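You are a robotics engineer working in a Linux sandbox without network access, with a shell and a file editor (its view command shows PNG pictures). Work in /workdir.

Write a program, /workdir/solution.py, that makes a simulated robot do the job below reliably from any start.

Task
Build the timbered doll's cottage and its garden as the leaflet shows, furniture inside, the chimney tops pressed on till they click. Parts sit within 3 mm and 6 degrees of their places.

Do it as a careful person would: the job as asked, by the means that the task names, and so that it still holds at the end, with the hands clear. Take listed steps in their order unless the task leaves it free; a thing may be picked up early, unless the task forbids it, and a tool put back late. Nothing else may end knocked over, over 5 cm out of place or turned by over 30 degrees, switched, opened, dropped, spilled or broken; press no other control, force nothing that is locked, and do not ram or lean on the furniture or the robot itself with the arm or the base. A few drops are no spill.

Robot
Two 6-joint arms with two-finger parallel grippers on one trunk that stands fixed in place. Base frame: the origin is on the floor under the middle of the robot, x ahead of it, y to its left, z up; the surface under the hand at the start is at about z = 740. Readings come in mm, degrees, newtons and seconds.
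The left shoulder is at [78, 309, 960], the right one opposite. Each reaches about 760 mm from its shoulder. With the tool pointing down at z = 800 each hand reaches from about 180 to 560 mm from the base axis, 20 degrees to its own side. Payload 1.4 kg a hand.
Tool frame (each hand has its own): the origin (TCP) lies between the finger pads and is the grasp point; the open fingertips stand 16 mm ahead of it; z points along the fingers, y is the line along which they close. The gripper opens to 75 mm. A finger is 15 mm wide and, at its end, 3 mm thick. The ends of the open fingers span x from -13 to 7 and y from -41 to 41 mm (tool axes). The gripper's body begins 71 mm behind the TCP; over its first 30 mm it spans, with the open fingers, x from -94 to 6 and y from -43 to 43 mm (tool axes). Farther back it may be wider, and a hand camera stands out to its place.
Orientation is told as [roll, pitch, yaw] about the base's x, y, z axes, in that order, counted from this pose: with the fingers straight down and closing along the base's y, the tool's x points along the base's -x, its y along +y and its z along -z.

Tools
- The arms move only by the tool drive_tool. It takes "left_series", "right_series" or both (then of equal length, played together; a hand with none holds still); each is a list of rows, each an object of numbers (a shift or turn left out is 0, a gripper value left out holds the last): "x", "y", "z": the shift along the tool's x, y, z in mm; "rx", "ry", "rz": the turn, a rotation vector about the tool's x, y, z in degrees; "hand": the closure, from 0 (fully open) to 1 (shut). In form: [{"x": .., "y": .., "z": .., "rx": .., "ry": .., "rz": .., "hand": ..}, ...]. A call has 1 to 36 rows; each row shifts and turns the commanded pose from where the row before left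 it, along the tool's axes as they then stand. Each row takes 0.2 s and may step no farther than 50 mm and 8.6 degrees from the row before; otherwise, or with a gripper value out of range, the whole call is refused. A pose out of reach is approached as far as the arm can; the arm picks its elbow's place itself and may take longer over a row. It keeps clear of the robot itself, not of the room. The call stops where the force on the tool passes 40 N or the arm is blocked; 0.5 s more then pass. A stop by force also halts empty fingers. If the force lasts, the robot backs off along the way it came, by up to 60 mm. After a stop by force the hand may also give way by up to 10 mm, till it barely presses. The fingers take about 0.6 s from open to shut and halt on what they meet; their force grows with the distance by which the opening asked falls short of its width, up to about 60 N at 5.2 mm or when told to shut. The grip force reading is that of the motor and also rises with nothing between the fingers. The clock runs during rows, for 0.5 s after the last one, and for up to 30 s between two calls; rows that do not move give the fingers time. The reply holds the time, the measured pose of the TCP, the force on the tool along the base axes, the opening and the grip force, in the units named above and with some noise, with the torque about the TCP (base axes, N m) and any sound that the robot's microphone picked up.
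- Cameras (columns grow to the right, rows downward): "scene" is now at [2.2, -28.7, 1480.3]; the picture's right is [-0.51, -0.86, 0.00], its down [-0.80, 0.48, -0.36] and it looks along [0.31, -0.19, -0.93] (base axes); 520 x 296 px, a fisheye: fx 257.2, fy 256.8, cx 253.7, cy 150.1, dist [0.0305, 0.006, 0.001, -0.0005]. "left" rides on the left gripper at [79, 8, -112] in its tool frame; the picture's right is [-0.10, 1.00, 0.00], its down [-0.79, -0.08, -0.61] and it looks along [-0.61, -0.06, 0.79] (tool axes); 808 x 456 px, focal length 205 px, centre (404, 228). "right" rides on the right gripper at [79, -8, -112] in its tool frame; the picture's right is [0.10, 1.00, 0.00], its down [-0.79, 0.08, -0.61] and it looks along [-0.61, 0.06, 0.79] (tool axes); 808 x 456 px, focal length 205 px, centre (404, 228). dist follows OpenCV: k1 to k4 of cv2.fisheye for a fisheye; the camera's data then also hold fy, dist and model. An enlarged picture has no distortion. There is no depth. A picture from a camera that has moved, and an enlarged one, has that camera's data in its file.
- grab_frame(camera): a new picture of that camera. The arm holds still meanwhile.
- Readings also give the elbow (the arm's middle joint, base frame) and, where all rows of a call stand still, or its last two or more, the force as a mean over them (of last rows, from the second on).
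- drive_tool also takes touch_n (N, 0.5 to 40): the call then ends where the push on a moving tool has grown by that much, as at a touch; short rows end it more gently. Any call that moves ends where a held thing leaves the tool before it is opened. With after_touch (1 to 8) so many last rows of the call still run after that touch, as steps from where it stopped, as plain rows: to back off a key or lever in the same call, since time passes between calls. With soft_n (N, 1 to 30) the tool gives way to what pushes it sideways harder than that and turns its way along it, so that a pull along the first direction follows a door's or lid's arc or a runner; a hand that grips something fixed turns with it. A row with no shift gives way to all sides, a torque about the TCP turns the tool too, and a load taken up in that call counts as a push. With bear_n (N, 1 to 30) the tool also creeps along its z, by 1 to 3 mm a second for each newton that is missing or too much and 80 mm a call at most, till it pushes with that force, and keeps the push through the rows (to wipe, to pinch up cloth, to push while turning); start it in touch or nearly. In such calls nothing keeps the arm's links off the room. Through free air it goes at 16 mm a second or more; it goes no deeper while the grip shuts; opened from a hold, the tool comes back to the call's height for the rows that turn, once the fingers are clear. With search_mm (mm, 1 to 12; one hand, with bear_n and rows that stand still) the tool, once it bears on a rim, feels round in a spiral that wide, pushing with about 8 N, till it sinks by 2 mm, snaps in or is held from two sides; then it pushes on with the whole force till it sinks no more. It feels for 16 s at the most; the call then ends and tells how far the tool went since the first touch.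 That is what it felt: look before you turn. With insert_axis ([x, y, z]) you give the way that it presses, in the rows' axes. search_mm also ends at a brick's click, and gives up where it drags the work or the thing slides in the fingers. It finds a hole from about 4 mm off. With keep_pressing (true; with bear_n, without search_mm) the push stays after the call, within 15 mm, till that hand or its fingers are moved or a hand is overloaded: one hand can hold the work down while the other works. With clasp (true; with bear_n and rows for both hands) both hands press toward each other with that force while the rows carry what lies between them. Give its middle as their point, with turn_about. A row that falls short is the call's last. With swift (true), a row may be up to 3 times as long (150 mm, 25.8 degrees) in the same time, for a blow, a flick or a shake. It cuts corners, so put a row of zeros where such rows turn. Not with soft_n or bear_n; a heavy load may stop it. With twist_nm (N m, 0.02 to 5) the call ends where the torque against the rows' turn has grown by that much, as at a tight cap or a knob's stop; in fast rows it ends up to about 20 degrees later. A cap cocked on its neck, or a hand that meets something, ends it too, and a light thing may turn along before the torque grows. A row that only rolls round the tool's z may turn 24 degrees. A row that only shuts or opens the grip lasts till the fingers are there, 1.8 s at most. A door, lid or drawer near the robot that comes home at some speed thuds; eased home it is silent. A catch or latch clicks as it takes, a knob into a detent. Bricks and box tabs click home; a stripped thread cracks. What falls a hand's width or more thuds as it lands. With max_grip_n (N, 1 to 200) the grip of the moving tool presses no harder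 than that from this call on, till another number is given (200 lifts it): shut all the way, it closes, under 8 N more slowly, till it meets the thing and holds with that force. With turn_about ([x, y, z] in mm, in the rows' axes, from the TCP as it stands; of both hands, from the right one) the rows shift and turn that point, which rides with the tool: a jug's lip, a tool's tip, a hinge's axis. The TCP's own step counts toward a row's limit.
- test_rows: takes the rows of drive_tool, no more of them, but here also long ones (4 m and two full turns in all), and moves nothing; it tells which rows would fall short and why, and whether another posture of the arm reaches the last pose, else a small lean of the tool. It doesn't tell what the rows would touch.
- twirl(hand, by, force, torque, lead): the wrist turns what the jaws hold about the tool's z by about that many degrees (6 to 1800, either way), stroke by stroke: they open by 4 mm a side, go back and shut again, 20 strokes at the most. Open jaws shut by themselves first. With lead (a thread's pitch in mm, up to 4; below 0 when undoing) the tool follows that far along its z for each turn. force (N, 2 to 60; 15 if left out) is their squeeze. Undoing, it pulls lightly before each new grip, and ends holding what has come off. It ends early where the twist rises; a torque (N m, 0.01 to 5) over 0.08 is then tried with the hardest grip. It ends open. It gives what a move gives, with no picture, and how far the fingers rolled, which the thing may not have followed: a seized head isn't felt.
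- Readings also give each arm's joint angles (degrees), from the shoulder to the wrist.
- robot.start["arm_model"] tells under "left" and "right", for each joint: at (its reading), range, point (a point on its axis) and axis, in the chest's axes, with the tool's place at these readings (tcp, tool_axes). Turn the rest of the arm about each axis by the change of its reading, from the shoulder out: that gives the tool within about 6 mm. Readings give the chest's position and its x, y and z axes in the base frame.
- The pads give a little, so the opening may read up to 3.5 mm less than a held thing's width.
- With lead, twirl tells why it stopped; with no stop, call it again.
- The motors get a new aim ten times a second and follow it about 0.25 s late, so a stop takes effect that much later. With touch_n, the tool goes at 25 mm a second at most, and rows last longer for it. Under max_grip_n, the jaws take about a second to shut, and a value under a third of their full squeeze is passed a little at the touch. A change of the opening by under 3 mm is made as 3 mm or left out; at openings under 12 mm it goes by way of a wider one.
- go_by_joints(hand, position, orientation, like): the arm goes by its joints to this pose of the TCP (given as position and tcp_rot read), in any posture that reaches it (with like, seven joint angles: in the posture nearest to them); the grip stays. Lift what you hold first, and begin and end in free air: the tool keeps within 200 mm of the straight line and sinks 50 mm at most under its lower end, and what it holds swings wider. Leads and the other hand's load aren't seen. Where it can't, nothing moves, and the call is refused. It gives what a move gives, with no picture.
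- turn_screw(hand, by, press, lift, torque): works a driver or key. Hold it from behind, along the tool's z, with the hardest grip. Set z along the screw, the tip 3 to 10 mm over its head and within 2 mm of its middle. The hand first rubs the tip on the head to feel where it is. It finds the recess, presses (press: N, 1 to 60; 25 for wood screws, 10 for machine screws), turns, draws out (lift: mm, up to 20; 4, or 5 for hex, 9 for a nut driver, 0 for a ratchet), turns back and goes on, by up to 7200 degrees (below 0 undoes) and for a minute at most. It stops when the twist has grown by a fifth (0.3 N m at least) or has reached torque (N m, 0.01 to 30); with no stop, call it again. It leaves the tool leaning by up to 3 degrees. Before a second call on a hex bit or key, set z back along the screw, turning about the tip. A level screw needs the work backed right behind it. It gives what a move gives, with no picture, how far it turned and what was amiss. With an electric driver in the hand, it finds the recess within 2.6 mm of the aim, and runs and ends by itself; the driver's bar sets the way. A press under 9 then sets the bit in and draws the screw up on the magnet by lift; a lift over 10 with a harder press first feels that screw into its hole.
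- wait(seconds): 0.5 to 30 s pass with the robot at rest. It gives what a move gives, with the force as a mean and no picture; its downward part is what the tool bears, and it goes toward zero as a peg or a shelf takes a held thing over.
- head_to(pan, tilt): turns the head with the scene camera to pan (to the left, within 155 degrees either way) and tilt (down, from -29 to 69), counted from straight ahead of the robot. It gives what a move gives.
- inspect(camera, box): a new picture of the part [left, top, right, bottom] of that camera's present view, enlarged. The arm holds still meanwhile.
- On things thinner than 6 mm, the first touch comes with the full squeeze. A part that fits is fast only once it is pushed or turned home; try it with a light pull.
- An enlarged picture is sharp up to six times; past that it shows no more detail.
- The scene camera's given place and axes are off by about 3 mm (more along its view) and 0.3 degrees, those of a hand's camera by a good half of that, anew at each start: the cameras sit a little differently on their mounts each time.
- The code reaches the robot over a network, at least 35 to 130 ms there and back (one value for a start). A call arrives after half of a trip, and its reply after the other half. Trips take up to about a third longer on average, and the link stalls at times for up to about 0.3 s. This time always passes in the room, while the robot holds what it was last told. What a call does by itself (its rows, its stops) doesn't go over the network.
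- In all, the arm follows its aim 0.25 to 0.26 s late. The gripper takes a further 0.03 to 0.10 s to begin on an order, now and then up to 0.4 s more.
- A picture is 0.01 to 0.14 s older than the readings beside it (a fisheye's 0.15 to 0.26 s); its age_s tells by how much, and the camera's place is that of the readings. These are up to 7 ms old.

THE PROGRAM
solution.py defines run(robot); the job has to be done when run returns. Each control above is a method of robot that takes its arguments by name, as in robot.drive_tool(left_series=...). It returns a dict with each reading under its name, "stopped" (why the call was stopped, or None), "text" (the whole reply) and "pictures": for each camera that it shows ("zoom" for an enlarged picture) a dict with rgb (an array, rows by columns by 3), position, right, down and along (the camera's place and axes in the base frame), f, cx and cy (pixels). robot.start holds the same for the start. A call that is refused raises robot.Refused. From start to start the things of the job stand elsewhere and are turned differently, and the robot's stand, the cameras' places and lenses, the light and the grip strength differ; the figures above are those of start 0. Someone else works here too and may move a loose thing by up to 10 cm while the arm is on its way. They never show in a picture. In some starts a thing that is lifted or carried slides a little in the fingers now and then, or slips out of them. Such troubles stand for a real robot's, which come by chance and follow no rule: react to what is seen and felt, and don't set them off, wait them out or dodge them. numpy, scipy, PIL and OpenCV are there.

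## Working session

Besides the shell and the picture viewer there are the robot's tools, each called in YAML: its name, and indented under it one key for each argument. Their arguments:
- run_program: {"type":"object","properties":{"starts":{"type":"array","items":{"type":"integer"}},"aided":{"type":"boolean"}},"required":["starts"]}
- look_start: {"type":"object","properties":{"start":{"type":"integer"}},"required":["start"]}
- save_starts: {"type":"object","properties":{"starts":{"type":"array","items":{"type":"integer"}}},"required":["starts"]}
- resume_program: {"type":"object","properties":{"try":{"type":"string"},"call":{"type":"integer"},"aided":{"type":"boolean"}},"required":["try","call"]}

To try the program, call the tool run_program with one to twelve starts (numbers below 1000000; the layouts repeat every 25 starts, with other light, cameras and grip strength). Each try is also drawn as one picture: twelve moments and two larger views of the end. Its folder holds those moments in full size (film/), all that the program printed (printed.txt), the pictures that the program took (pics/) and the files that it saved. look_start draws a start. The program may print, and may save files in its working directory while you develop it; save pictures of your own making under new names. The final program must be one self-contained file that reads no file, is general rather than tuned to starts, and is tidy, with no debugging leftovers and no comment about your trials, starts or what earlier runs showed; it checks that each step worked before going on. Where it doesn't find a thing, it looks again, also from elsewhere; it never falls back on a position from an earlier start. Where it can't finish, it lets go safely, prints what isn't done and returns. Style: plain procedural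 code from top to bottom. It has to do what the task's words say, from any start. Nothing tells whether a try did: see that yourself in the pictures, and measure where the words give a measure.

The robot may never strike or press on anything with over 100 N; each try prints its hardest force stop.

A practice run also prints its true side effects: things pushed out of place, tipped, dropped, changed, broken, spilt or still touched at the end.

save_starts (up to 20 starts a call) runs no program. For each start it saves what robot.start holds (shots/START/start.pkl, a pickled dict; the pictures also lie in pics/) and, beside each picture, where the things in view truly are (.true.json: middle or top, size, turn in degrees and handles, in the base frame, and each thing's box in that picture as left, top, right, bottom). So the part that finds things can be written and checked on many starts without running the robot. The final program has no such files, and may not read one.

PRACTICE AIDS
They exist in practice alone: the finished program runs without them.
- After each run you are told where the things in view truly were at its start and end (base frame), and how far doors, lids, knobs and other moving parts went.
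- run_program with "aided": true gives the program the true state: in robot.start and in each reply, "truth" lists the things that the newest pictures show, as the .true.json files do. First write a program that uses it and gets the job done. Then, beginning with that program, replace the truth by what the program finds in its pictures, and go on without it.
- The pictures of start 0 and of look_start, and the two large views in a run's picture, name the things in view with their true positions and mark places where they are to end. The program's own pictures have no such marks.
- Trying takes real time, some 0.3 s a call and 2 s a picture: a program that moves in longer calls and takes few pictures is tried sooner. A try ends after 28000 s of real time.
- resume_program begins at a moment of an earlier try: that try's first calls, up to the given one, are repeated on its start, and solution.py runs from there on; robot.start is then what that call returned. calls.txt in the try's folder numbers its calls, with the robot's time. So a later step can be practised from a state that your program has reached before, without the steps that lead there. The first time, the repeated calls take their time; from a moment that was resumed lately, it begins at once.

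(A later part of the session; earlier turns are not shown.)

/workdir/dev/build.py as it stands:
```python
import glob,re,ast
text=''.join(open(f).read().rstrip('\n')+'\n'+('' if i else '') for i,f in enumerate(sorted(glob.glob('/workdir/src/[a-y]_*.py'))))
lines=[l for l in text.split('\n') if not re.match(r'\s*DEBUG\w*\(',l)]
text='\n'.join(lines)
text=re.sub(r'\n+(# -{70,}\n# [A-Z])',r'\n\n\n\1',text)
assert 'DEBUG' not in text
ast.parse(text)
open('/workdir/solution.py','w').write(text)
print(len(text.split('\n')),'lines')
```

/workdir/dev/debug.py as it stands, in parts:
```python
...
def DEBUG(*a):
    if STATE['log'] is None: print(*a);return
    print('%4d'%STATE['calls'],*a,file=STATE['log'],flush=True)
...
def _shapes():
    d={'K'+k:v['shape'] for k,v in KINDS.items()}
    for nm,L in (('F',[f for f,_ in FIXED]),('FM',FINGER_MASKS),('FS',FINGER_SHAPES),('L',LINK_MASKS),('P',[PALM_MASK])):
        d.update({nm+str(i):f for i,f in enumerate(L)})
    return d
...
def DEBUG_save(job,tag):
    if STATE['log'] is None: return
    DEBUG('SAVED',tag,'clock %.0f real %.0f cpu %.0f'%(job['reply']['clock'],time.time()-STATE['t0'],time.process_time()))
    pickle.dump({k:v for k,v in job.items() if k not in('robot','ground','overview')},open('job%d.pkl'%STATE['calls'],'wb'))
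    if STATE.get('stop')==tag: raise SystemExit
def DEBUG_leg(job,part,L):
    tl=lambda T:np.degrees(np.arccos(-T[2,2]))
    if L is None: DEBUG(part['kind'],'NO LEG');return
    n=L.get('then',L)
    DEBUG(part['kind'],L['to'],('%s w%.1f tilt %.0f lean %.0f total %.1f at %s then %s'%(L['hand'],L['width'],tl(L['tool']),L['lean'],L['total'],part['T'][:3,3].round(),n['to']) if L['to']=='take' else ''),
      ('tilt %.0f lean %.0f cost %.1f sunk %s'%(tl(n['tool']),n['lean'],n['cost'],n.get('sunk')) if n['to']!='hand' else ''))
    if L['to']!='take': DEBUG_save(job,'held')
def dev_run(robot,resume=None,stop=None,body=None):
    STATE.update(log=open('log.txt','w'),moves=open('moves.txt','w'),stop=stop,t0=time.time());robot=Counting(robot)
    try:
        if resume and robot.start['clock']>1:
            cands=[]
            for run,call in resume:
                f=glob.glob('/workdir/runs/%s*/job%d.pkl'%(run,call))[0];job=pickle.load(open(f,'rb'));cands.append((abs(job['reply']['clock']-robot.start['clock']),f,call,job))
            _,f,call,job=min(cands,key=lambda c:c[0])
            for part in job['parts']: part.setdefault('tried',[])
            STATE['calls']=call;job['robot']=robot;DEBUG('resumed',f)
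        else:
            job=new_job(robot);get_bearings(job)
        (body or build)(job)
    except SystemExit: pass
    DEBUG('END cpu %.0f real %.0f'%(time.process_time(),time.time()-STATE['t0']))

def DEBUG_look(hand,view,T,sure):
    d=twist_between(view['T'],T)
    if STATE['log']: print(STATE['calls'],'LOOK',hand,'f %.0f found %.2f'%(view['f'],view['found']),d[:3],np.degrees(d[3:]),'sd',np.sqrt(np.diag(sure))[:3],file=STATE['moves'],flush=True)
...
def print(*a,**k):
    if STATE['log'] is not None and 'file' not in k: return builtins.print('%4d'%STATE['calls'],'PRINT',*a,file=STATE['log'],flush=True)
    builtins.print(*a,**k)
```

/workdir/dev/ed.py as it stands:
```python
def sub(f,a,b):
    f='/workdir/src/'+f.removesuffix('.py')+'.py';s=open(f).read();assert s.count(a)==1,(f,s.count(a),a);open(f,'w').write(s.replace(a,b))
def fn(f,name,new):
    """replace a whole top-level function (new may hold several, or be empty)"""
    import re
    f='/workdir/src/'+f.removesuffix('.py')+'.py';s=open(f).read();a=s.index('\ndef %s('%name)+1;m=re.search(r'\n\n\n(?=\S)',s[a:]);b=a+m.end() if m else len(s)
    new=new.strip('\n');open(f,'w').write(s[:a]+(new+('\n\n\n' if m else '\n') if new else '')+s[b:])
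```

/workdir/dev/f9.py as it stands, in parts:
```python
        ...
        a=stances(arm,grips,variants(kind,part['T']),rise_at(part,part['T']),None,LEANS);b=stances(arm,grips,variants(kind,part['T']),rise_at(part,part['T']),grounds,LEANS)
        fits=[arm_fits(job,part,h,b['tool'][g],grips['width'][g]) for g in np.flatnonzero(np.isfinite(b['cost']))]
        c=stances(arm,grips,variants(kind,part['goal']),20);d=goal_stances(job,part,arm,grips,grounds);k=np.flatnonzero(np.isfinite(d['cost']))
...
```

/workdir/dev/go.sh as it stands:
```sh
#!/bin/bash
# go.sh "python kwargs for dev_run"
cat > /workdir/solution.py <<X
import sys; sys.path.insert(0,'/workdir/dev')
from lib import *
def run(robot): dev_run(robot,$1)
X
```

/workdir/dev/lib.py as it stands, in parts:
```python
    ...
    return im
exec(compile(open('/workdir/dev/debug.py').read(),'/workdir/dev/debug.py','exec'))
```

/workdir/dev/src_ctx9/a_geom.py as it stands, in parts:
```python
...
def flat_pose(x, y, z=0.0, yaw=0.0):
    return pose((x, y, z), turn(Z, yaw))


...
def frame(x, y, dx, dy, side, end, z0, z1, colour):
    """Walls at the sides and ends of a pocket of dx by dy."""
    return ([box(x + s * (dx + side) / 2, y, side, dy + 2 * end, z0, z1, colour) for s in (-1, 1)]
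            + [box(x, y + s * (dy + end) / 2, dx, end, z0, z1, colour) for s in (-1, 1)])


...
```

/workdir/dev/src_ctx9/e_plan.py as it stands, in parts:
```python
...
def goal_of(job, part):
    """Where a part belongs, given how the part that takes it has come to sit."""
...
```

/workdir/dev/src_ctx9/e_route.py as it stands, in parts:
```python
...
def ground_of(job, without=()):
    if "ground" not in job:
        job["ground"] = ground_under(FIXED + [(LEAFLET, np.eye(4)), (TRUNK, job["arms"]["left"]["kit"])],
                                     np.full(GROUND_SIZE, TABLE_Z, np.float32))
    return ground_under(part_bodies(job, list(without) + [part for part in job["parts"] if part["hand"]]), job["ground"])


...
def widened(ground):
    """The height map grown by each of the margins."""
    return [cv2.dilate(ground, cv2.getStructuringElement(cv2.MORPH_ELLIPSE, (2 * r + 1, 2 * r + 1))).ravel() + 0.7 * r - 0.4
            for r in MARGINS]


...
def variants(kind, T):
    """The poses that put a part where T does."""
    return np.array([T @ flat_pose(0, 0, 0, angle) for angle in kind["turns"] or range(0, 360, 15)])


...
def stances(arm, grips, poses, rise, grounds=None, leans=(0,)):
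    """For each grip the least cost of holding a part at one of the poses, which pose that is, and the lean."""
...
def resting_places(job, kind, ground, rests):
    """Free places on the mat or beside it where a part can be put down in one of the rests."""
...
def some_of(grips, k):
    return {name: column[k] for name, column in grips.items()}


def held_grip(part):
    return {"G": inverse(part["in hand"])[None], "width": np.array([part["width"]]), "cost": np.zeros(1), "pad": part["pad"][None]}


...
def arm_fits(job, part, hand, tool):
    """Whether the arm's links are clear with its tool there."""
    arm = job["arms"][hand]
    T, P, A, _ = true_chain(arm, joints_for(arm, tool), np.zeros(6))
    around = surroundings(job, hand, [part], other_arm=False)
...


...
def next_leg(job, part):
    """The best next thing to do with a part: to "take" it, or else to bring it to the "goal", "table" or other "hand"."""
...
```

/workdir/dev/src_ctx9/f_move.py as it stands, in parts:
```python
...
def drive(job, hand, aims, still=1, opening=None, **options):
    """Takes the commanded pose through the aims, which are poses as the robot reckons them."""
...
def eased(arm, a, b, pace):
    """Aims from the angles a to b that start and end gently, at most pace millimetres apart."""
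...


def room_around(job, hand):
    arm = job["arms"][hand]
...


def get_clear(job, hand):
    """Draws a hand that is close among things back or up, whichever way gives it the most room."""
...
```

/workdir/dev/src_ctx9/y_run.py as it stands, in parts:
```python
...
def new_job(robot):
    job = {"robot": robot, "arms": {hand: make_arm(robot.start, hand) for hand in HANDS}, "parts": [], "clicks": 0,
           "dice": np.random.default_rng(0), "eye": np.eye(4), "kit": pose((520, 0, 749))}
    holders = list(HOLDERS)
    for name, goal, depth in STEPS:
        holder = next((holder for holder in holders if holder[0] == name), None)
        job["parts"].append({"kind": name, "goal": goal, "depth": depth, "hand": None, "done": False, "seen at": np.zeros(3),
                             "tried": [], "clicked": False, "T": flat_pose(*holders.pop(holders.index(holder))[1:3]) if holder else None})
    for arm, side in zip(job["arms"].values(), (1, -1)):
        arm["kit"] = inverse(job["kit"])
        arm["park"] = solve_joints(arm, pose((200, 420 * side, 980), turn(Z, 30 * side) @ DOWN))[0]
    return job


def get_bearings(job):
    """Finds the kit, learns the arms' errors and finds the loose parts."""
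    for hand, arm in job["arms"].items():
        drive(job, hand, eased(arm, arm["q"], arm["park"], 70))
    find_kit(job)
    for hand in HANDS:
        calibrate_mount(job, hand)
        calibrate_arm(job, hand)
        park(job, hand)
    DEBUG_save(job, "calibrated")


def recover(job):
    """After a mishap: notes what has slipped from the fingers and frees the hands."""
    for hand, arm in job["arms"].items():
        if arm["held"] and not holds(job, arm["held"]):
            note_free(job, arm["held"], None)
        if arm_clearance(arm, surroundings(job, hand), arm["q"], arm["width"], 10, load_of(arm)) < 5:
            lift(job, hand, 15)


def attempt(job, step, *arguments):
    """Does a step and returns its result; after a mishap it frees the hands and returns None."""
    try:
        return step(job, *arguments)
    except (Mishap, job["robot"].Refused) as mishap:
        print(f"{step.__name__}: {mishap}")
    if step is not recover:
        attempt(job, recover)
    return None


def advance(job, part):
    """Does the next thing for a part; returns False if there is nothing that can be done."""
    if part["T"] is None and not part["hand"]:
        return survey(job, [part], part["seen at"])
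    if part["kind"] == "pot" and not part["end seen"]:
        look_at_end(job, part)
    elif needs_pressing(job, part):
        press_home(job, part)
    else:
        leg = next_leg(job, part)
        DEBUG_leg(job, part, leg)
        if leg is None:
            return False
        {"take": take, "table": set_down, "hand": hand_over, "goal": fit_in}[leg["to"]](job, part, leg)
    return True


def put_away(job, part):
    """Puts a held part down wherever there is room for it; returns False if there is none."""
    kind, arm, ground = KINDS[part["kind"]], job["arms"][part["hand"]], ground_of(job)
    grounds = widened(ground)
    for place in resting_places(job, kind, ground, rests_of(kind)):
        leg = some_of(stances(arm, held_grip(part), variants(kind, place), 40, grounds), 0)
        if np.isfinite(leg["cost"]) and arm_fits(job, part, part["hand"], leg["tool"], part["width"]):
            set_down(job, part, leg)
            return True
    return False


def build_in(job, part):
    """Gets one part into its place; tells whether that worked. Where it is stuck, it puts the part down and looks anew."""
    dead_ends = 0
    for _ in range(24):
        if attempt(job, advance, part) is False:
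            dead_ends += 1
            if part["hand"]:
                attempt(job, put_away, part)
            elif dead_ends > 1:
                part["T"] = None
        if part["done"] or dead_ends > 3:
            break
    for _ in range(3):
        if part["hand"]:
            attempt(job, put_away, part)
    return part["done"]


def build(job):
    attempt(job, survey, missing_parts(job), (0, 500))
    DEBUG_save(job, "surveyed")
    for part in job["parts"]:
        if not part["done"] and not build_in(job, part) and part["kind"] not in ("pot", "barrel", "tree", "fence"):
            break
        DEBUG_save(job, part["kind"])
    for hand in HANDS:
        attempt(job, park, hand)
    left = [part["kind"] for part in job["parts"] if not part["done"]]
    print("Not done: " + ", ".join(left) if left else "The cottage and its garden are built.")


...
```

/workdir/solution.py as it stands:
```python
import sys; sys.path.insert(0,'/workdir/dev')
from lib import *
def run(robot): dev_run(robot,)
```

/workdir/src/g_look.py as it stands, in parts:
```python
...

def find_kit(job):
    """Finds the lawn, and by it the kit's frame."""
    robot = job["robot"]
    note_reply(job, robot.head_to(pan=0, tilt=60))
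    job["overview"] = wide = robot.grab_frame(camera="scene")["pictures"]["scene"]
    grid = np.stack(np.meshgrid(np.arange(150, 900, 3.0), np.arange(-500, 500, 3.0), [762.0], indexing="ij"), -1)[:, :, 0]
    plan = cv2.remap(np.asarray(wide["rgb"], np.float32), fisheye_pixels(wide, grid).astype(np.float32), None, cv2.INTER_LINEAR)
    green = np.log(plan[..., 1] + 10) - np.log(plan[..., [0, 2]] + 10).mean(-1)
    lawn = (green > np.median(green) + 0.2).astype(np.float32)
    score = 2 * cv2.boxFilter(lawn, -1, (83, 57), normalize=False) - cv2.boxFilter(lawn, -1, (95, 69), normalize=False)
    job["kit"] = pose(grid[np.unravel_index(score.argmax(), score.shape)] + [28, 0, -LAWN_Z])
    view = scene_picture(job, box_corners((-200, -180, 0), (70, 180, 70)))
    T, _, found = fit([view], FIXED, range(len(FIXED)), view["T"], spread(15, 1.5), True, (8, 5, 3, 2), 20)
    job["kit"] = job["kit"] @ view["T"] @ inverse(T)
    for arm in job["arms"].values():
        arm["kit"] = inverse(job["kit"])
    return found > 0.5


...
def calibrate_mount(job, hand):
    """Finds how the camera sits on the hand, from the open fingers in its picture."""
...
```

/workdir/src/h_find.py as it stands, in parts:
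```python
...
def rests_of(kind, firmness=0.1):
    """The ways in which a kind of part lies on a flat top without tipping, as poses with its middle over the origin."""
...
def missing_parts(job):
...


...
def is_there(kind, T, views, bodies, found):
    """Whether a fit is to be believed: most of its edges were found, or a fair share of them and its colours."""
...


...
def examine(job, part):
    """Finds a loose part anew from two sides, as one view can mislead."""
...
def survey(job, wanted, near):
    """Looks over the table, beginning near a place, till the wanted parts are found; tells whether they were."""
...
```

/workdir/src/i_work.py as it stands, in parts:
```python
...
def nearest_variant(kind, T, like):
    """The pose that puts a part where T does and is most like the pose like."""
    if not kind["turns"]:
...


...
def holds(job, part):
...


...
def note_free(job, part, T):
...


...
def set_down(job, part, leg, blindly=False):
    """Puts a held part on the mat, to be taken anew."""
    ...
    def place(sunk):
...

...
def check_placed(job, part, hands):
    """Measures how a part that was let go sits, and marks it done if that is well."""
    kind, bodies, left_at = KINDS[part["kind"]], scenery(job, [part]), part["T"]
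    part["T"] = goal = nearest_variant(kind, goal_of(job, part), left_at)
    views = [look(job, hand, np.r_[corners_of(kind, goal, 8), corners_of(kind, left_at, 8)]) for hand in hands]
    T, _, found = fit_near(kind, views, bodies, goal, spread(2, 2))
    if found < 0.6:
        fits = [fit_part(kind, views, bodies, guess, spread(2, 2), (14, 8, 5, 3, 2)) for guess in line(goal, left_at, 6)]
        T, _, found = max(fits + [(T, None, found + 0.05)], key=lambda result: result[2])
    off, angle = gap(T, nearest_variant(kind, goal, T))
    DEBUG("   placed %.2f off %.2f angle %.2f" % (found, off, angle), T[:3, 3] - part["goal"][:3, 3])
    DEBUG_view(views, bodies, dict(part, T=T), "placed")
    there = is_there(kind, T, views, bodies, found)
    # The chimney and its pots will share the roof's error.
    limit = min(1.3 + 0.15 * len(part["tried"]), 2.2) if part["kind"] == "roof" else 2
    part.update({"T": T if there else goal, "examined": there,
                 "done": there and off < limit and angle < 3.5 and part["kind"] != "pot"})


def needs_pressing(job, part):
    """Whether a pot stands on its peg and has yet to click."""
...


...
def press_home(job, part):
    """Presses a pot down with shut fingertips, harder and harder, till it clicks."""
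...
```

```bash
cd /workdir && cat > dev/t.py <<'EOF'
import sys;sys.path.insert(0,'/workdir/dev')
from ed import *
sub('i_work','''    there = is_there(kind, T, views, bodies, found)
    # The chimney and its pots will share the roof's error.
    limit = min(1.3 + 0.15 * len(part["tried"]), 2.2) if part["kind"] == "roof" else 2
    part.update({"T": T if there else goal, "examined": there,
                 "done": there and off < limit and angle < 3.5 and part["kind"] != "pot"})
''','''    if is_there(kind, T, views, bodies, found):
        part.update({"T": T, "examined": True})
        part["done"] = is_home(job, part)


def is_home(job, part):
    """Whether a part sits well in its place. A pot has to click first."""
    if part["T"] is None or part["kind"] == "pot" or not part["tried"]:
        return False
    off, angle = gap(part["T"], nearest_variant(KINDS[part["kind"]], goal_of(job, part), part["T"]))
    # The chimney and its pots will share the roof's error.
    return angle < 3.5 and off < (min(1.3 + 0.15 * len(part["tried"]), 2.2) if part["kind"] == "roof" else 2)
''')
sub('i_work','''    part["T"] = goal = nearest_variant(kind, goal_of(job, part), left_at)
''','''    goal = nearest_variant(kind, goal_of(job, part), left_at)
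    part.update({"T": goal, "examined": False})
''')
sub('i_work','''    off, angle = gap(T, nearest_variant(kind, goal, T))
    DEBUG("   placed %.2f off %.2f angle %.2f" % (found, off, angle), T[:3, 3] - part["goal"][:3, 3])
''','''    DEBUG("   placed %.2f off %.2f angle %.2f" % (found, *gap(T, nearest_variant(kind, goal, T))), T[:3, 3] - part["goal"][:3, 3])
''')
sub('y_run','''        job["parts"].append({"kind": name, "goal": goal, "depth": depth, "hand": None, "done": False, "seen at": np.zeros(3),
                             "tried": [], "clicked": False, "T": flat_pose(*holders.pop(holders.index(holder))[1:3]) if holder else None})
''','''        job["parts"].append({"kind": name, "goal": goal, "depth": depth, "hand": None, "done": False,
                             "seen at": np.zeros(3), "examined": True, "doubted": False, "tried": [],
                             "T": flat_pose(*holders.pop(holders.index(holder))[1:3]) if holder else None})
''')
fn('y_run','get_bearings','''
def get_bearings(job):
    """Finds the kit and learns the arms' errors; tells whether the kit was found."""
    for hand, arm in job["arms"].items():
        drive(job, hand, eased(arm, arm["q"], arm["park"], 70))
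    if not any(find_kit(job, pan) for pan in (0, -15, 15)):
        return False
    for hand in HANDS:
        calibrate_mount(job, hand)
        attempt(job, calibrate_arm, hand)
        attempt(job, park, hand)
    DEBUG_save(job, "calibrated")
    return True
''')
sub('g_look','def find_kit(job):\n    """Finds the lawn, and by it the kit\'s frame."""','def find_kit(job, pan):\n    """Finds the lawn, and by it the kit\'s frame; tells whether that is sure."""')
sub('g_look','head_to(pan=0, tilt=60)','head_to(pan=pan, tilt=60)')
sub('g_look','''    return found > 0.5
''','''    DEBUG("kit %.2f" % found, job["kit"][:3, 3])
    return found > 0.4
''')
fn('y_run','recover','''
def recover(job):
    """After a mishap: notes what has slipped from the fingers and frees the hands."""
    for hand, arm in job["arms"].items():
        if arm["held"] and not holds(job, arm["held"]):
            note_free(job, arm["held"], None)
        if room_around(job, hand) < 8:
            get_clear(job, hand)
''')
sub('y_run','''    except (Mishap, job["robot"].Refused) as mishap:
''','''    except (Mishap, job["robot"].Refused, ValueError) as mishap:
        DEBUG_trace(mishap)
''')
fn('y_run','advance','''
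def advance(job, part):
    """Does the next thing for a part; returns False if there is nothing that can be done."""
    if not part["hand"] and part["T"] is None:
        return survey(job, [part], part["seen at"])
    if not part["hand"] and not part["examined"]:
        examine(job, part)
        part["done"] = is_home(job, part)
    elif needs_pressing(job, part):
        press_home(job, part)
    else:
        leg = next_leg(job, part)
        DEBUG_leg(job, part, leg)
        if leg is None:
            return False
        {"take": take, "table": set_down, "hand": hand_over, "goal": fit_in}[leg["to"]](job, part, leg)
    return True
''')
fn('y_run','put_away','''
def put_away(job, part):
    """Puts a held part down wherever there is room for it."""
    kind, arm, ground = KINDS[part["kind"]], job["arms"][part["hand"]], ground_of(job)
    grounds = widened(ground)
    legs = [some_of(stances(arm, held_grip(part), variants(kind, place), 40, grounds, leans), 0)
            for leans in (LEANS[:1], LEANS) for place in resting_places(job, kind, ground, rests_of(kind))]
    for leg in sorted(legs, key=lambda leg: leg["cost"]):
        if np.isfinite(leg["cost"]) and arm_fits(job, part, part["hand"], leg["tool"]):
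            DEBUG(part["kind"], "table (put away)")
            return set_down(job, part, leg, blindly=True)
''')
fn('y_run','build_in','''
def build_in(job, part):
    """Gets one part into its place; tells whether that worked. Where it is stuck, it puts the part down and looks anew."""
    dead_ends = failures = legs = 0
    for _ in range(50):
        went_on = attempt(job, advance, part)
        dead_ends += went_on is False
        failures = 0 if went_on else failures + 1
        legs = legs + 1 if part["hand"] else 0
        if part["done"] or dead_ends > 4:
            break
        if part["hand"] and (went_on is False or failures > 1 or legs > 5):
            attempt(job, put_away, part)
        elif went_on is False:
            part["examined"] = False
    for _ in range(4):
        if part["hand"]:
            attempt(job, put_away, part)
    return part["done"]
''')
fn('y_run','build','''
def build(job):
    attempt(job, survey, missing_parts(job), (0, 500))
    DEBUG_save(job, "surveyed")
    for part in job["parts"]:
        if not part["done"] and not build_in(job, part) and (part["hand"] or part["kind"] not in ("pot", "barrel", "tree", "fence")):
            break
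        DEBUG_save(job, part["kind"])
    for hand in HANDS * 2:
        attempt(job, park, hand)
''')
fn('y_run','run','''
def run(robot):
    job = new_job(robot)
    if attempt(job, get_bearings):
        build(job)
    left = [part["kind"] for part in job["parts"] if not part["done"]]
    print("Not done: " + ", ".join(left) if left else "The cottage and its garden are built.")
''')
s=open('/workdir/dev/debug.py').read()
s=s.replace("def DEBUG_look(","def DEBUG_trace(e):\n    import traceback\n    if not isinstance(e,Mishap): DEBUG('TRACE',traceback.format_exc())\ndef DEBUG_look(")
s=s.replace("for part in job['parts']: part.setdefault('tried',[])","for part in job['parts']: part.setdefault('tried',[]);part.setdefault('examined',False);part.setdefault('doubted',False)")
s=s.replace("    except SystemExit: pass\n","        builtins.print('left:',[p['kind'] for p in job['parts'] if not p['done']])\n    except SystemExit: pass\n")
open('/workdir/dev/debug.py','w').write(s)
s=open('/workdir/dev/f9.py').read().replace(",grips['width'][g])",")");open('/workdir/dev/f9.py','w').write(s)
EOF
python3 dev/t.py && python3 -m pyflakes --version 2>/dev/null; python3 dev/build.py && python3 -c "
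import solution" && python3 dev/f9.py runs/038_start12/job146.pkl 0; grep -n "clicked\|end seen\|search_table" src/*.py
```

```text
2606 linesTraceback (most recent call last):
  File "/workdir/dev/f9.py", line 7, in <module>
    part=job['parts'][i];kind=KINDS[part['kind']];grips=grips_of(kind);grounds=widened(ground_of(job,[part]));print(part['kind'],part['T'][:3,3],'up',part['T'][:3,2],len(grips['G']),job['kit'][:3,3])
                                                                                                                                 ~~~~~~~~~^^^^^^
TypeError: 'NoneType' object is not subscriptable
```

```bash
cd /workdir && cat > dev/names.py <<'EOF'
"""undefined and unused global names in solution built from src"""
import ast,builtins,glob,re,symtable
text=''.join(open(f).read() for f in sorted(glob.glob('/workdir/src/[a-y]_*.py')))
top=symtable.symtable(text,'s','exec');defined={s.get_name() for s in top.get_symbols() if s.is_assigned() or s.is_imported() or s.is_namespace()}
used=set()
def walk(t):
    for s in t.get_symbols():
        if s.is_referenced() and (s.is_global() or t is top): used.add(s.get_name())
        elif t is not top and s.is_assigned() and not s.is_referenced() and not s.is_parameter() and s.get_name()!='_' and not any(s.get_name() in [x.get_name() for x in c.get_symbols()] for c in t.get_children()): print('unused local',t.get_name(),s.get_name())
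        elif t is not top and s.is_parameter() and not s.is_referenced() and not s.get_name().startswith('.') and not any(s.get_name() in [x.get_name() for x in c.get_symbols()] for c in t.get_children()): print('unused param',t.get_name(),s.get_name())
    for c in t.get_children(): walk(c)
walk(top)
print('undefined',[n for n in used-defined if not hasattr(builtins,n) and not n.startswith('DEBUG')]);print('unused',defined-used)
EOF
python3 dev/names.py; dev/go.sh "stop='fireplace'"
```

```text
unused param block y0
unused param block y1
unused param block z0
unused param block z1
unused param ring x
unused param ring y
unused param ring inner
unused param ring outer
unused param ring colour
unused local ring rims
unused local ring i
unused param frame x
unused param frame y
unused param frame dx
unused param frame dy
unused param frame side
unused param frame end
unused param frame z0
unused param frame z1
unused param frame colour
unused param lathe colour
unused local lathe z
unused param prism outline
unused param foot dx
unused param foot dy
unused param foot inset
unused param foot height
unused param wall_solids sill
unused local fence_solids outline
unused local fence_solids k
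unused local loft_solids y
unused local roof_solids s
unused param holder_solids x
unused param holder_solids y
unused param holder_solids height
unused local holder_solids end
unused param wall_kind length
unused param finger_solids grow
unused local finger_solids z
unused local finger_solids thick
unused param link_poses axes
unused param finger_poses T
unused param finger_poses width
unused param part_bodies without
unused param widened ground
unused local grips_of spots
unused param variants T
unused param trunk_costs arm
unused param trunk_costs tools
unused param trunk_costs widths
unused param resting_places rests
unused param some_of k
unused local plan_route askew
unused local plan_route noise
unused param at_goal grips
unused local genexpr count
unused param eased arm
unused local weigh expected
unused local settle ratings
unused param merit kind
unused local pose_from dice
unused local pose_from middle
unused param opening_for tool
unused local opening_for around
unused param find_in_hand bodies
unused param measure_held points
unused param lower newtons
unused local put_away kind
unused local put_away arm
unused local put_away grounds
undefined []
unused {'front', 'holder_solids', 'STEEL', 'run'}
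```

run_program:
  starts: [12,14]

```text
start 12: the program crashed; ended at 100 s after 50 calls; force stops 0; side effects: none; picture: runs/039_start12/film.png
truly, at the start (base frame, mm): long wall panel middle [628.0, 252.0, 778.0], turned -90.0 degrees; red door panel middle [576.0, 340.0, 778.0], turned -90.0 degrees; side wall panel middle [524.0, 220.0, 778.0], turned -90.0 degrees; window panel middle [524.0, 340.0, 778.0], turned -90.0 degrees; side wall panel middle [576.0, 220.0, 778.0], turned -90.0 degrees; window panel middle [472.0, 202.0, 778.0], turned -90.0 degrees; brick fireplace middle [493.0, 340.0, 772.0], turned 177.0 degrees; stair flight middle [695.0, 306.0, 749.0], turned -116.0 degrees; loft floor middle [392.0, 255.0, 763.0], turned -90.0 degrees; gable panel middle [468.0, -195.0, 774.0], turned -90.0 degrees; gable panel middle [520.0, -195.0, 774.0], turned -90.0 degrees; attic cot middle [413.0, -243.0, 757.0], turned -37.0 degrees; slate roof middle [598.0, -339.0, 787.0], turned 163.0 degrees; chimney stack middle [446.0, -383.0, 755.0], turned -102.0 degrees; picket fence middle [438.0, 75.0, 763.0], turned -90.0 degrees; picket fence middle [438.0, -35.0, 763.0], turned -90.0 degrees
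truly, at the end (base frame, mm): long wall panel middle [628.0, 252.0, 778.0], turned -90.0 degrees; red door panel middle [576.0, 340.0, 778.0], turned -90.0 degrees; side wall panel middle [524.0, 220.0, 778.0], turned -90.0 degrees; window panel middle [524.0, 340.0, 778.0], turned -90.0 degrees; side wall panel middle [576.0, 220.0, 778.0], turned -90.0 degrees; window panel middle [472.0, 202.0, 778.0], turned -90.0 degrees; brick fireplace middle [493.0, 340.0, 772.0], turned 177.0 degrees; stair flight middle [695.0, 306.0, 749.0], turned -116.0 degrees; loft floor middle [392.0, 255.0, 763.0], turned -90.0 degrees; gable panel middle [468.0, -195.0, 774.0], turned -90.0 degrees; gable panel middle [520.0, -195.0, 774.0], turned -90.0 degrees; attic cot middle [413.0, -243.0, 757.0], turned -37.0 degrees; slate roof middle [598.0, -339.0, 787.0], turned 163.0 degrees; chimney stack middle [446.0, -383.0, 755.0], turned -102.0 degrees; picket fence middle [438.0, 75.0, 763.0], turned -90.0 degrees; picket fence middle [438.0, -35.0, 763.0], turned -90.0 degrees
Traceback (most recent call last):
  File "solution.py", line 3, in run
    def run(robot): dev_run(robot,stop='fireplace')
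                    ~~~~~~~^^^^^^^^^^^^^^^^^^^^^^^^
  File "/workdir/dev/debug.py", line 68, in dev_run
    (body or build)(job)
    ~~~~~~~~~~~~~~~^^^^^
  File "/workdir/src/y_run.py", line 108, in build
    attempt(job, survey, missing_parts(job), (0, 500))
    ~~~~~~~^^^^^^^^^^^^^^^^^^^^^^^^^^^^^^^^^^^^^^^^^^^
  File "/workdir/src/y_run.py", line 48, in attempt
    return step(job, *arguments)
  File "/workdir/src/h_find.py", line 406, in survey
    take_stock(job, hand, box_corners((-300, y - 130, 0), (back, y + 130, 1)))
    ~~~~~~~~~~^^^^^^^^^^^^^^^^^^^^^^^^^^^^^^^^^^^^^^^^^^^^^^^^^^^^^^^^^^^^^^^^
  File "/workdir/src/h_find.py", line 321, in take_stock
    DEBUG_view(close, bodies, part, "found")
    ~~~~~~~~~~^^^^^^^^^^^^^^^^^^^^^^^^^^^^^^
  File "/workdir/dev/debug.py", line 29, in DEBUG_view
    pickle.dump({'views':[{k:v for k,v in w.items() if k not in('image','evidence','level')} for w in views],'bodies':[(names[id(f)],T) for f,T in bodies],'kind':part['kind'],'T':part['T'],'tag':tag,'first':STATE.get('first',0)},
                                                                                                                        ~~~~~^^^^^^^
KeyError: 140294660496064

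start 14: the program crashed; ended at 97 s after 50 calls; force stops 0; side effects: none; picture: runs/039_start14/film.png
truly, at the start (base frame, mm): long wall panel middle [478.0, 102.0, 778.0], turned -90.0 degrees; red door panel middle [426.0, 190.0, 778.0], turned -90.0 degrees; side wall panel middle [374.0, 70.0, 778.0], turned -90.0 degrees; window panel middle [374.0, 190.0, 778.0], turned -90.0 degrees; side wall panel middle [426.0, 70.0, 778.0], turned -90.0 degrees; window panel middle [322.0, 52.0, 778.0], turned -90.0 degrees; brick fireplace middle [475.0, 228.0, 772.0], turned 139.0 degrees; stair flight middle [189.0, -15.0, 773.0], turned -170.0 degrees; loft floor middle [266.0, 251.0, 763.0], turned -178.0 degrees; gable panel middle [318.0, -345.0, 774.0], turned -90.0 degrees; gable panel middle [370.0, -345.0, 774.0], turned -90.0 degrees; attic cot middle [333.0, -442.0, 757.0], turned -73.0 degrees; slate roof middle [434.0, -491.0, 788.0], turned 89.0 degrees; chimney stack middle [232.0, -400.0, 764.0], turned 141.0 degrees; picket fence middle [288.0, -75.0, 763.0], turned -90.0 degrees; picket fence middle [288.0, -185.0, 763.0], turned -90.0 degrees
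truly, at the end (base frame, mm): long wall panel middle [478.0, 102.0, 778.0], turned -90.0 degrees; red door panel middle [426.0, 190.0, 778.0], turned -90.0 degrees; side wall panel middle [374.0, 70.0, 778.0], turned -90.0 degrees; window panel middle [374.0, 190.0, 778.0], turned -90.0 degrees; side wall panel middle [426.0, 70.0, 778.0], turned -90.0 degrees; window panel middle [322.0, 52.0, 778.0], turned -90.0 degrees; brick fireplace middle [475.0, 228.0, 772.0], turned 139.0 degrees; stair flight middle [189.0, -15.0, 773.0], turned -170.0 degrees; loft floor middle [266.0, 251.0, 763.0], turned -178.0 degrees; gable panel middle [318.0, -345.0, 774.0], turned -90.0 degrees; gable panel middle [370.0, -345.0, 774.0], turned -90.0 degrees; attic cot middle [333.0, -442.0, 757.0], turned -73.0 degrees; slate roof middle [434.0, -491.0, 788.0], turned 89.0 degrees; chimney stack middle [232.0, -400.0, 764.0], turned 141.0 degrees; picket fence middle [288.0, -75.0, 763.0], turned -90.0 degrees; picket fence middle [288.0, -185.0, 763.0], turned -90.0 degrees
Traceback (most recent call last):
  File "solution.py", line 3, in run
    def run(robot): dev_run(robot,stop='fireplace')
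                    ~~~~~~~^^^^^^^^^^^^^^^^^^^^^^^^
  File "/workdir/dev/debug.py", line 68, in dev_run
    (body or build)(job)
    ~~~~~~~~~~~~~~~^^^^^
  File "/workdir/src/y_run.py", line 108, in build
    attempt(job, survey, missing_parts(job), (0, 500))
    ~~~~~~~^^^^^^^^^^^^^^^^^^^^^^^^^^^^^^^^^^^^^^^^^^^
  File "/workdir/src/y_run.py", line 48, in attempt
    return step(job, *arguments)
  File "/workdir/src/h_find.py", line 406, in survey
    take_stock(job, hand, box_corners((-300, y - 130, 0), (back, y + 130, 1)))
    ~~~~~~~~~~^^^^^^^^^^^^^^^^^^^^^^^^^^^^^^^^^^^^^^^^^^^^^^^^^^^^^^^^^^^^^^^^
  File "/workdir/src/h_find.py", line 321, in take_stock
    DEBUG_view(close, bodies, part, "found")
    ~~~~~~~~~~^^^^^^^^^^^^^^^^^^^^^^^^^^^^^^
  File "/workdir/dev/debug.py", line 29, in DEBUG_view
    pickle.dump({'views':[{k:v for k,v in w.items() if k not in('image','evidence','level')} for w in views],'bodies':[(names[id(f)],T) for f,T in bodies],'kind':part['kind'],'T':part['T'],'tag':tag,'first':STATE.get('first',0)},
                                                                                                                        ~~~~~^^^^^^^
KeyError: 140463759809408
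```

```bash
cd /workdir && sed -i "s/('P',\[PALM_MASK\]))/('P',[PALM_MASK,TRUNK]))/" dev/debug.py && grep -c "PALM_MASK,TRUNK" dev/debug.py; cat > dev/names.py <<'EOF'
"""undefined and unused global names in solution built from src"""
import ast,builtins,glob
text=''.join(open(f).read() for f in sorted(glob.glob('/workdir/src/[a-y]_*.py')));tree=ast.parse(text)
def stored(n): return {x.id for x in ast.walk(n) if isinstance(x,ast.Name) and isinstance(x.ctx,ast.Store)}|{x.arg for x in ast.walk(n) if isinstance(x,ast.arg)}|{x.name for x in ast.walk(n) if isinstance(x,(ast.FunctionDef,ast.ClassDef,ast.ExceptHandler))}|{a.asname or a.name for x in ast.walk(n) if isinstance(x,(ast.Import,ast.ImportFrom)) for a in x.names}
def loaded(n): return {x.id for x in ast.walk(n) if isinstance(x,ast.Name) and isinstance(x.ctx,ast.Load)}
top=set();sigs={}
for n in tree.body:
    top|={n.name} if isinstance(n,(ast.FunctionDef,ast.ClassDef)) else stored(n)
    if isinstance(n,ast.FunctionDef): sigs[n.name]=n.args
for n in tree.body:
    if isinstance(n,ast.FunctionDef):
        u=[x for x in loaded(n)-stored(n)-top if not hasattr(builtins,x) and not x.startswith('DEBUG')]
        if u: print('UNDEFINED',n.name,u)
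        u=stored(n)-loaded(n)-{n.name,'_'}
        if u: print('unused in',n.name,u)
        for c in ast.walk(n):
            if isinstance(c,ast.Call) and isinstance(c.func,ast.Name) and c.func.id in sigs and c.func.id not in stored(n)-{n.name} and not any(isinstance(a,ast.Starred) for a in c.args):
                a=sigs[c.func.id]
                if len(c.args)>len(a.args) and not a.vararg or len(c.args)+len(c.keywords)<len(a.args)-len(a.defaults): print('ARGS',n.name,c.func.id)
print('unused',top-loaded(tree))
EOF
python3 dev/names.py
```

```text
1
unused set()
```

run_program:
  starts: [12,14]

```text
start 12: the program ran to its end; ended at 259 s after 127 calls; force stops 0; side effects: none; picture: runs/040_start12/film.png
truly, at the start (base frame, mm): long wall panel middle [628.0, 252.0, 778.0], turned -90.0 degrees; red door panel middle [576.0, 340.0, 778.0], turned -90.0 degrees; side wall panel middle [524.0, 220.0, 778.0], turned -90.0 degrees; window panel middle [524.0, 340.0, 778.0], turned -90.0 degrees; side wall panel middle [576.0, 220.0, 778.0], turned -90.0 degrees; window panel middle [472.0, 202.0, 778.0], turned -90.0 degrees; brick fireplace middle [493.0, 340.0, 772.0], turned 177.0 degrees; stair flight middle [695.0, 306.0, 749.0], turned -116.0 degrees; loft floor middle [392.0, 255.0, 763.0], turned -90.0 degrees; gable panel middle [468.0, -195.0, 774.0], turned -90.0 degrees; gable panel middle [520.0, -195.0, 774.0], turned -90.0 degrees; attic cot middle [413.0, -243.0, 757.0], turned -37.0 degrees; slate roof middle [598.0, -339.0, 787.0], turned 163.0 degrees; chimney stack middle [446.0, -383.0, 755.0], turned -102.0 degrees; picket fence middle [438.0, 75.0, 763.0], turned -90.0 degrees; picket fence middle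 [438.0, -35.0, 763.0], turned -90.0 degrees
truly, at the end (base frame, mm): long wall panel middle [628.0, 252.0, 778.0], turned -90.0 degrees; red door panel middle [576.0, 340.0, 778.0], turned -90.0 degrees; side wall panel middle [524.0, 220.0, 778.0], turned -90.0 degrees; window panel middle [524.0, 340.0, 778.0], turned -90.0 degrees; side wall panel middle [576.0, 220.0, 778.0], turned -90.0 degrees; window panel middle [472.0, 202.0, 778.0], turned -90.0 degrees; brick fireplace middle [493.0, 340.0, 772.0], turned 177.0 degrees; stair flight middle [695.0, 306.0, 749.0], turned -116.0 degrees; loft floor middle [392.0, 255.0, 763.0], turned -90.0 degrees; gable panel middle [468.0, -195.0, 774.0], turned -90.0 degrees; gable panel middle [520.0, -195.0, 774.0], turned -90.0 degrees; attic cot middle [413.0, -243.0, 757.0], turned -37.0 degrees; slate roof middle [598.0, -339.0, 787.0], turned 163.0 degrees; chimney stack middle [446.0, -383.0, 755.0], turned -102.0 degrees; picket fence middle [438.0, 75.0, 763.0], turned -90.0 degrees; picket fence middle [438.0, -35.0, 763.0], turned -90.0 degrees
left: ['stair', 'fireplace', 'long wall', 'side wall', 'side wall', 'door', 'window', 'window', 'loft', 'cot', 'gable', 'gable', 'roof', 'chimney', 'pot', 'pot', 'barrel', 'tree', 'fence', 'fence']

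start 14: the program ran to its end; ended at 488 s after 261 calls; force stops 0; side effects: none; picture: runs/040_start14/film.png
truly, at the start (base frame, mm): long wall panel middle [478.0, 102.0, 778.0], turned -90.0 degrees; red door panel middle [426.0, 190.0, 778.0], turned -90.0 degrees; side wall panel middle [374.0, 70.0, 778.0], turned -90.0 degrees; window panel middle [374.0, 190.0, 778.0], turned -90.0 degrees; side wall panel middle [426.0, 70.0, 778.0], turned -90.0 degrees; window panel middle [322.0, 52.0, 778.0], turned -90.0 degrees; brick fireplace middle [475.0, 228.0, 772.0], turned 139.0 degrees; stair flight middle [189.0, -15.0, 773.0], turned -170.0 degrees; loft floor middle [266.0, 251.0, 763.0], turned -178.0 degrees; gable panel middle [318.0, -345.0, 774.0], turned -90.0 degrees; gable panel middle [370.0, -345.0, 774.0], turned -90.0 degrees; attic cot middle [333.0, -442.0, 757.0], turned -73.0 degrees; slate roof middle [434.0, -491.0, 788.0], turned 89.0 degrees; chimney stack middle [232.0, -400.0, 764.0], turned 141.0 degrees; picket fence middle [288.0, -75.0, 763.0], turned -90.0 degrees; picket fence middle [288.0, -185.0, 763.0], turned -90.0 degrees
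truly, at the end (base frame, mm): long wall panel middle [478.0, 102.0, 778.0], turned -90.0 degrees; side wall panel middle [374.0, 70.0, 778.0], turned -90.0 degrees; side wall panel middle [426.0, 70.0, 778.0], turned -90.0 degrees; window panel middle [322.0, 52.0, 778.0], turned -90.0 degrees; brick fireplace middle [444.0, -171.0, 786.0], turned 90.0 degrees; stair flight middle [459.0, -103.0, 787.0], turned -90.0 degrees; loft floor middle [266.0, 251.0, 763.0], turned -178.0 degrees; gable panel middle [318.0, -345.0, 774.0], turned -90.0 degrees; gable panel middle [370.0, -345.0, 774.0], turned -90.0 degrees; attic cot middle [333.0, -442.0, 757.0], turned -73.0 degrees; slate roof middle [434.0, -491.0, 788.0], turned 88.0 degrees; chimney stack middle [232.0, -400.0, 764.0], turned 141.0 degrees; picket fence middle [288.0, -75.0, 763.0], turned -90.0 degrees; picket fence middle [288.0, -185.0, 763.0], turned -90.0 degrees; tiny apple tree middle [281.0, -320.0, 760.0], turned -132.0 degrees; rain butt middle [179.0, -188.0, 752.0], turned -148.0 degrees
```

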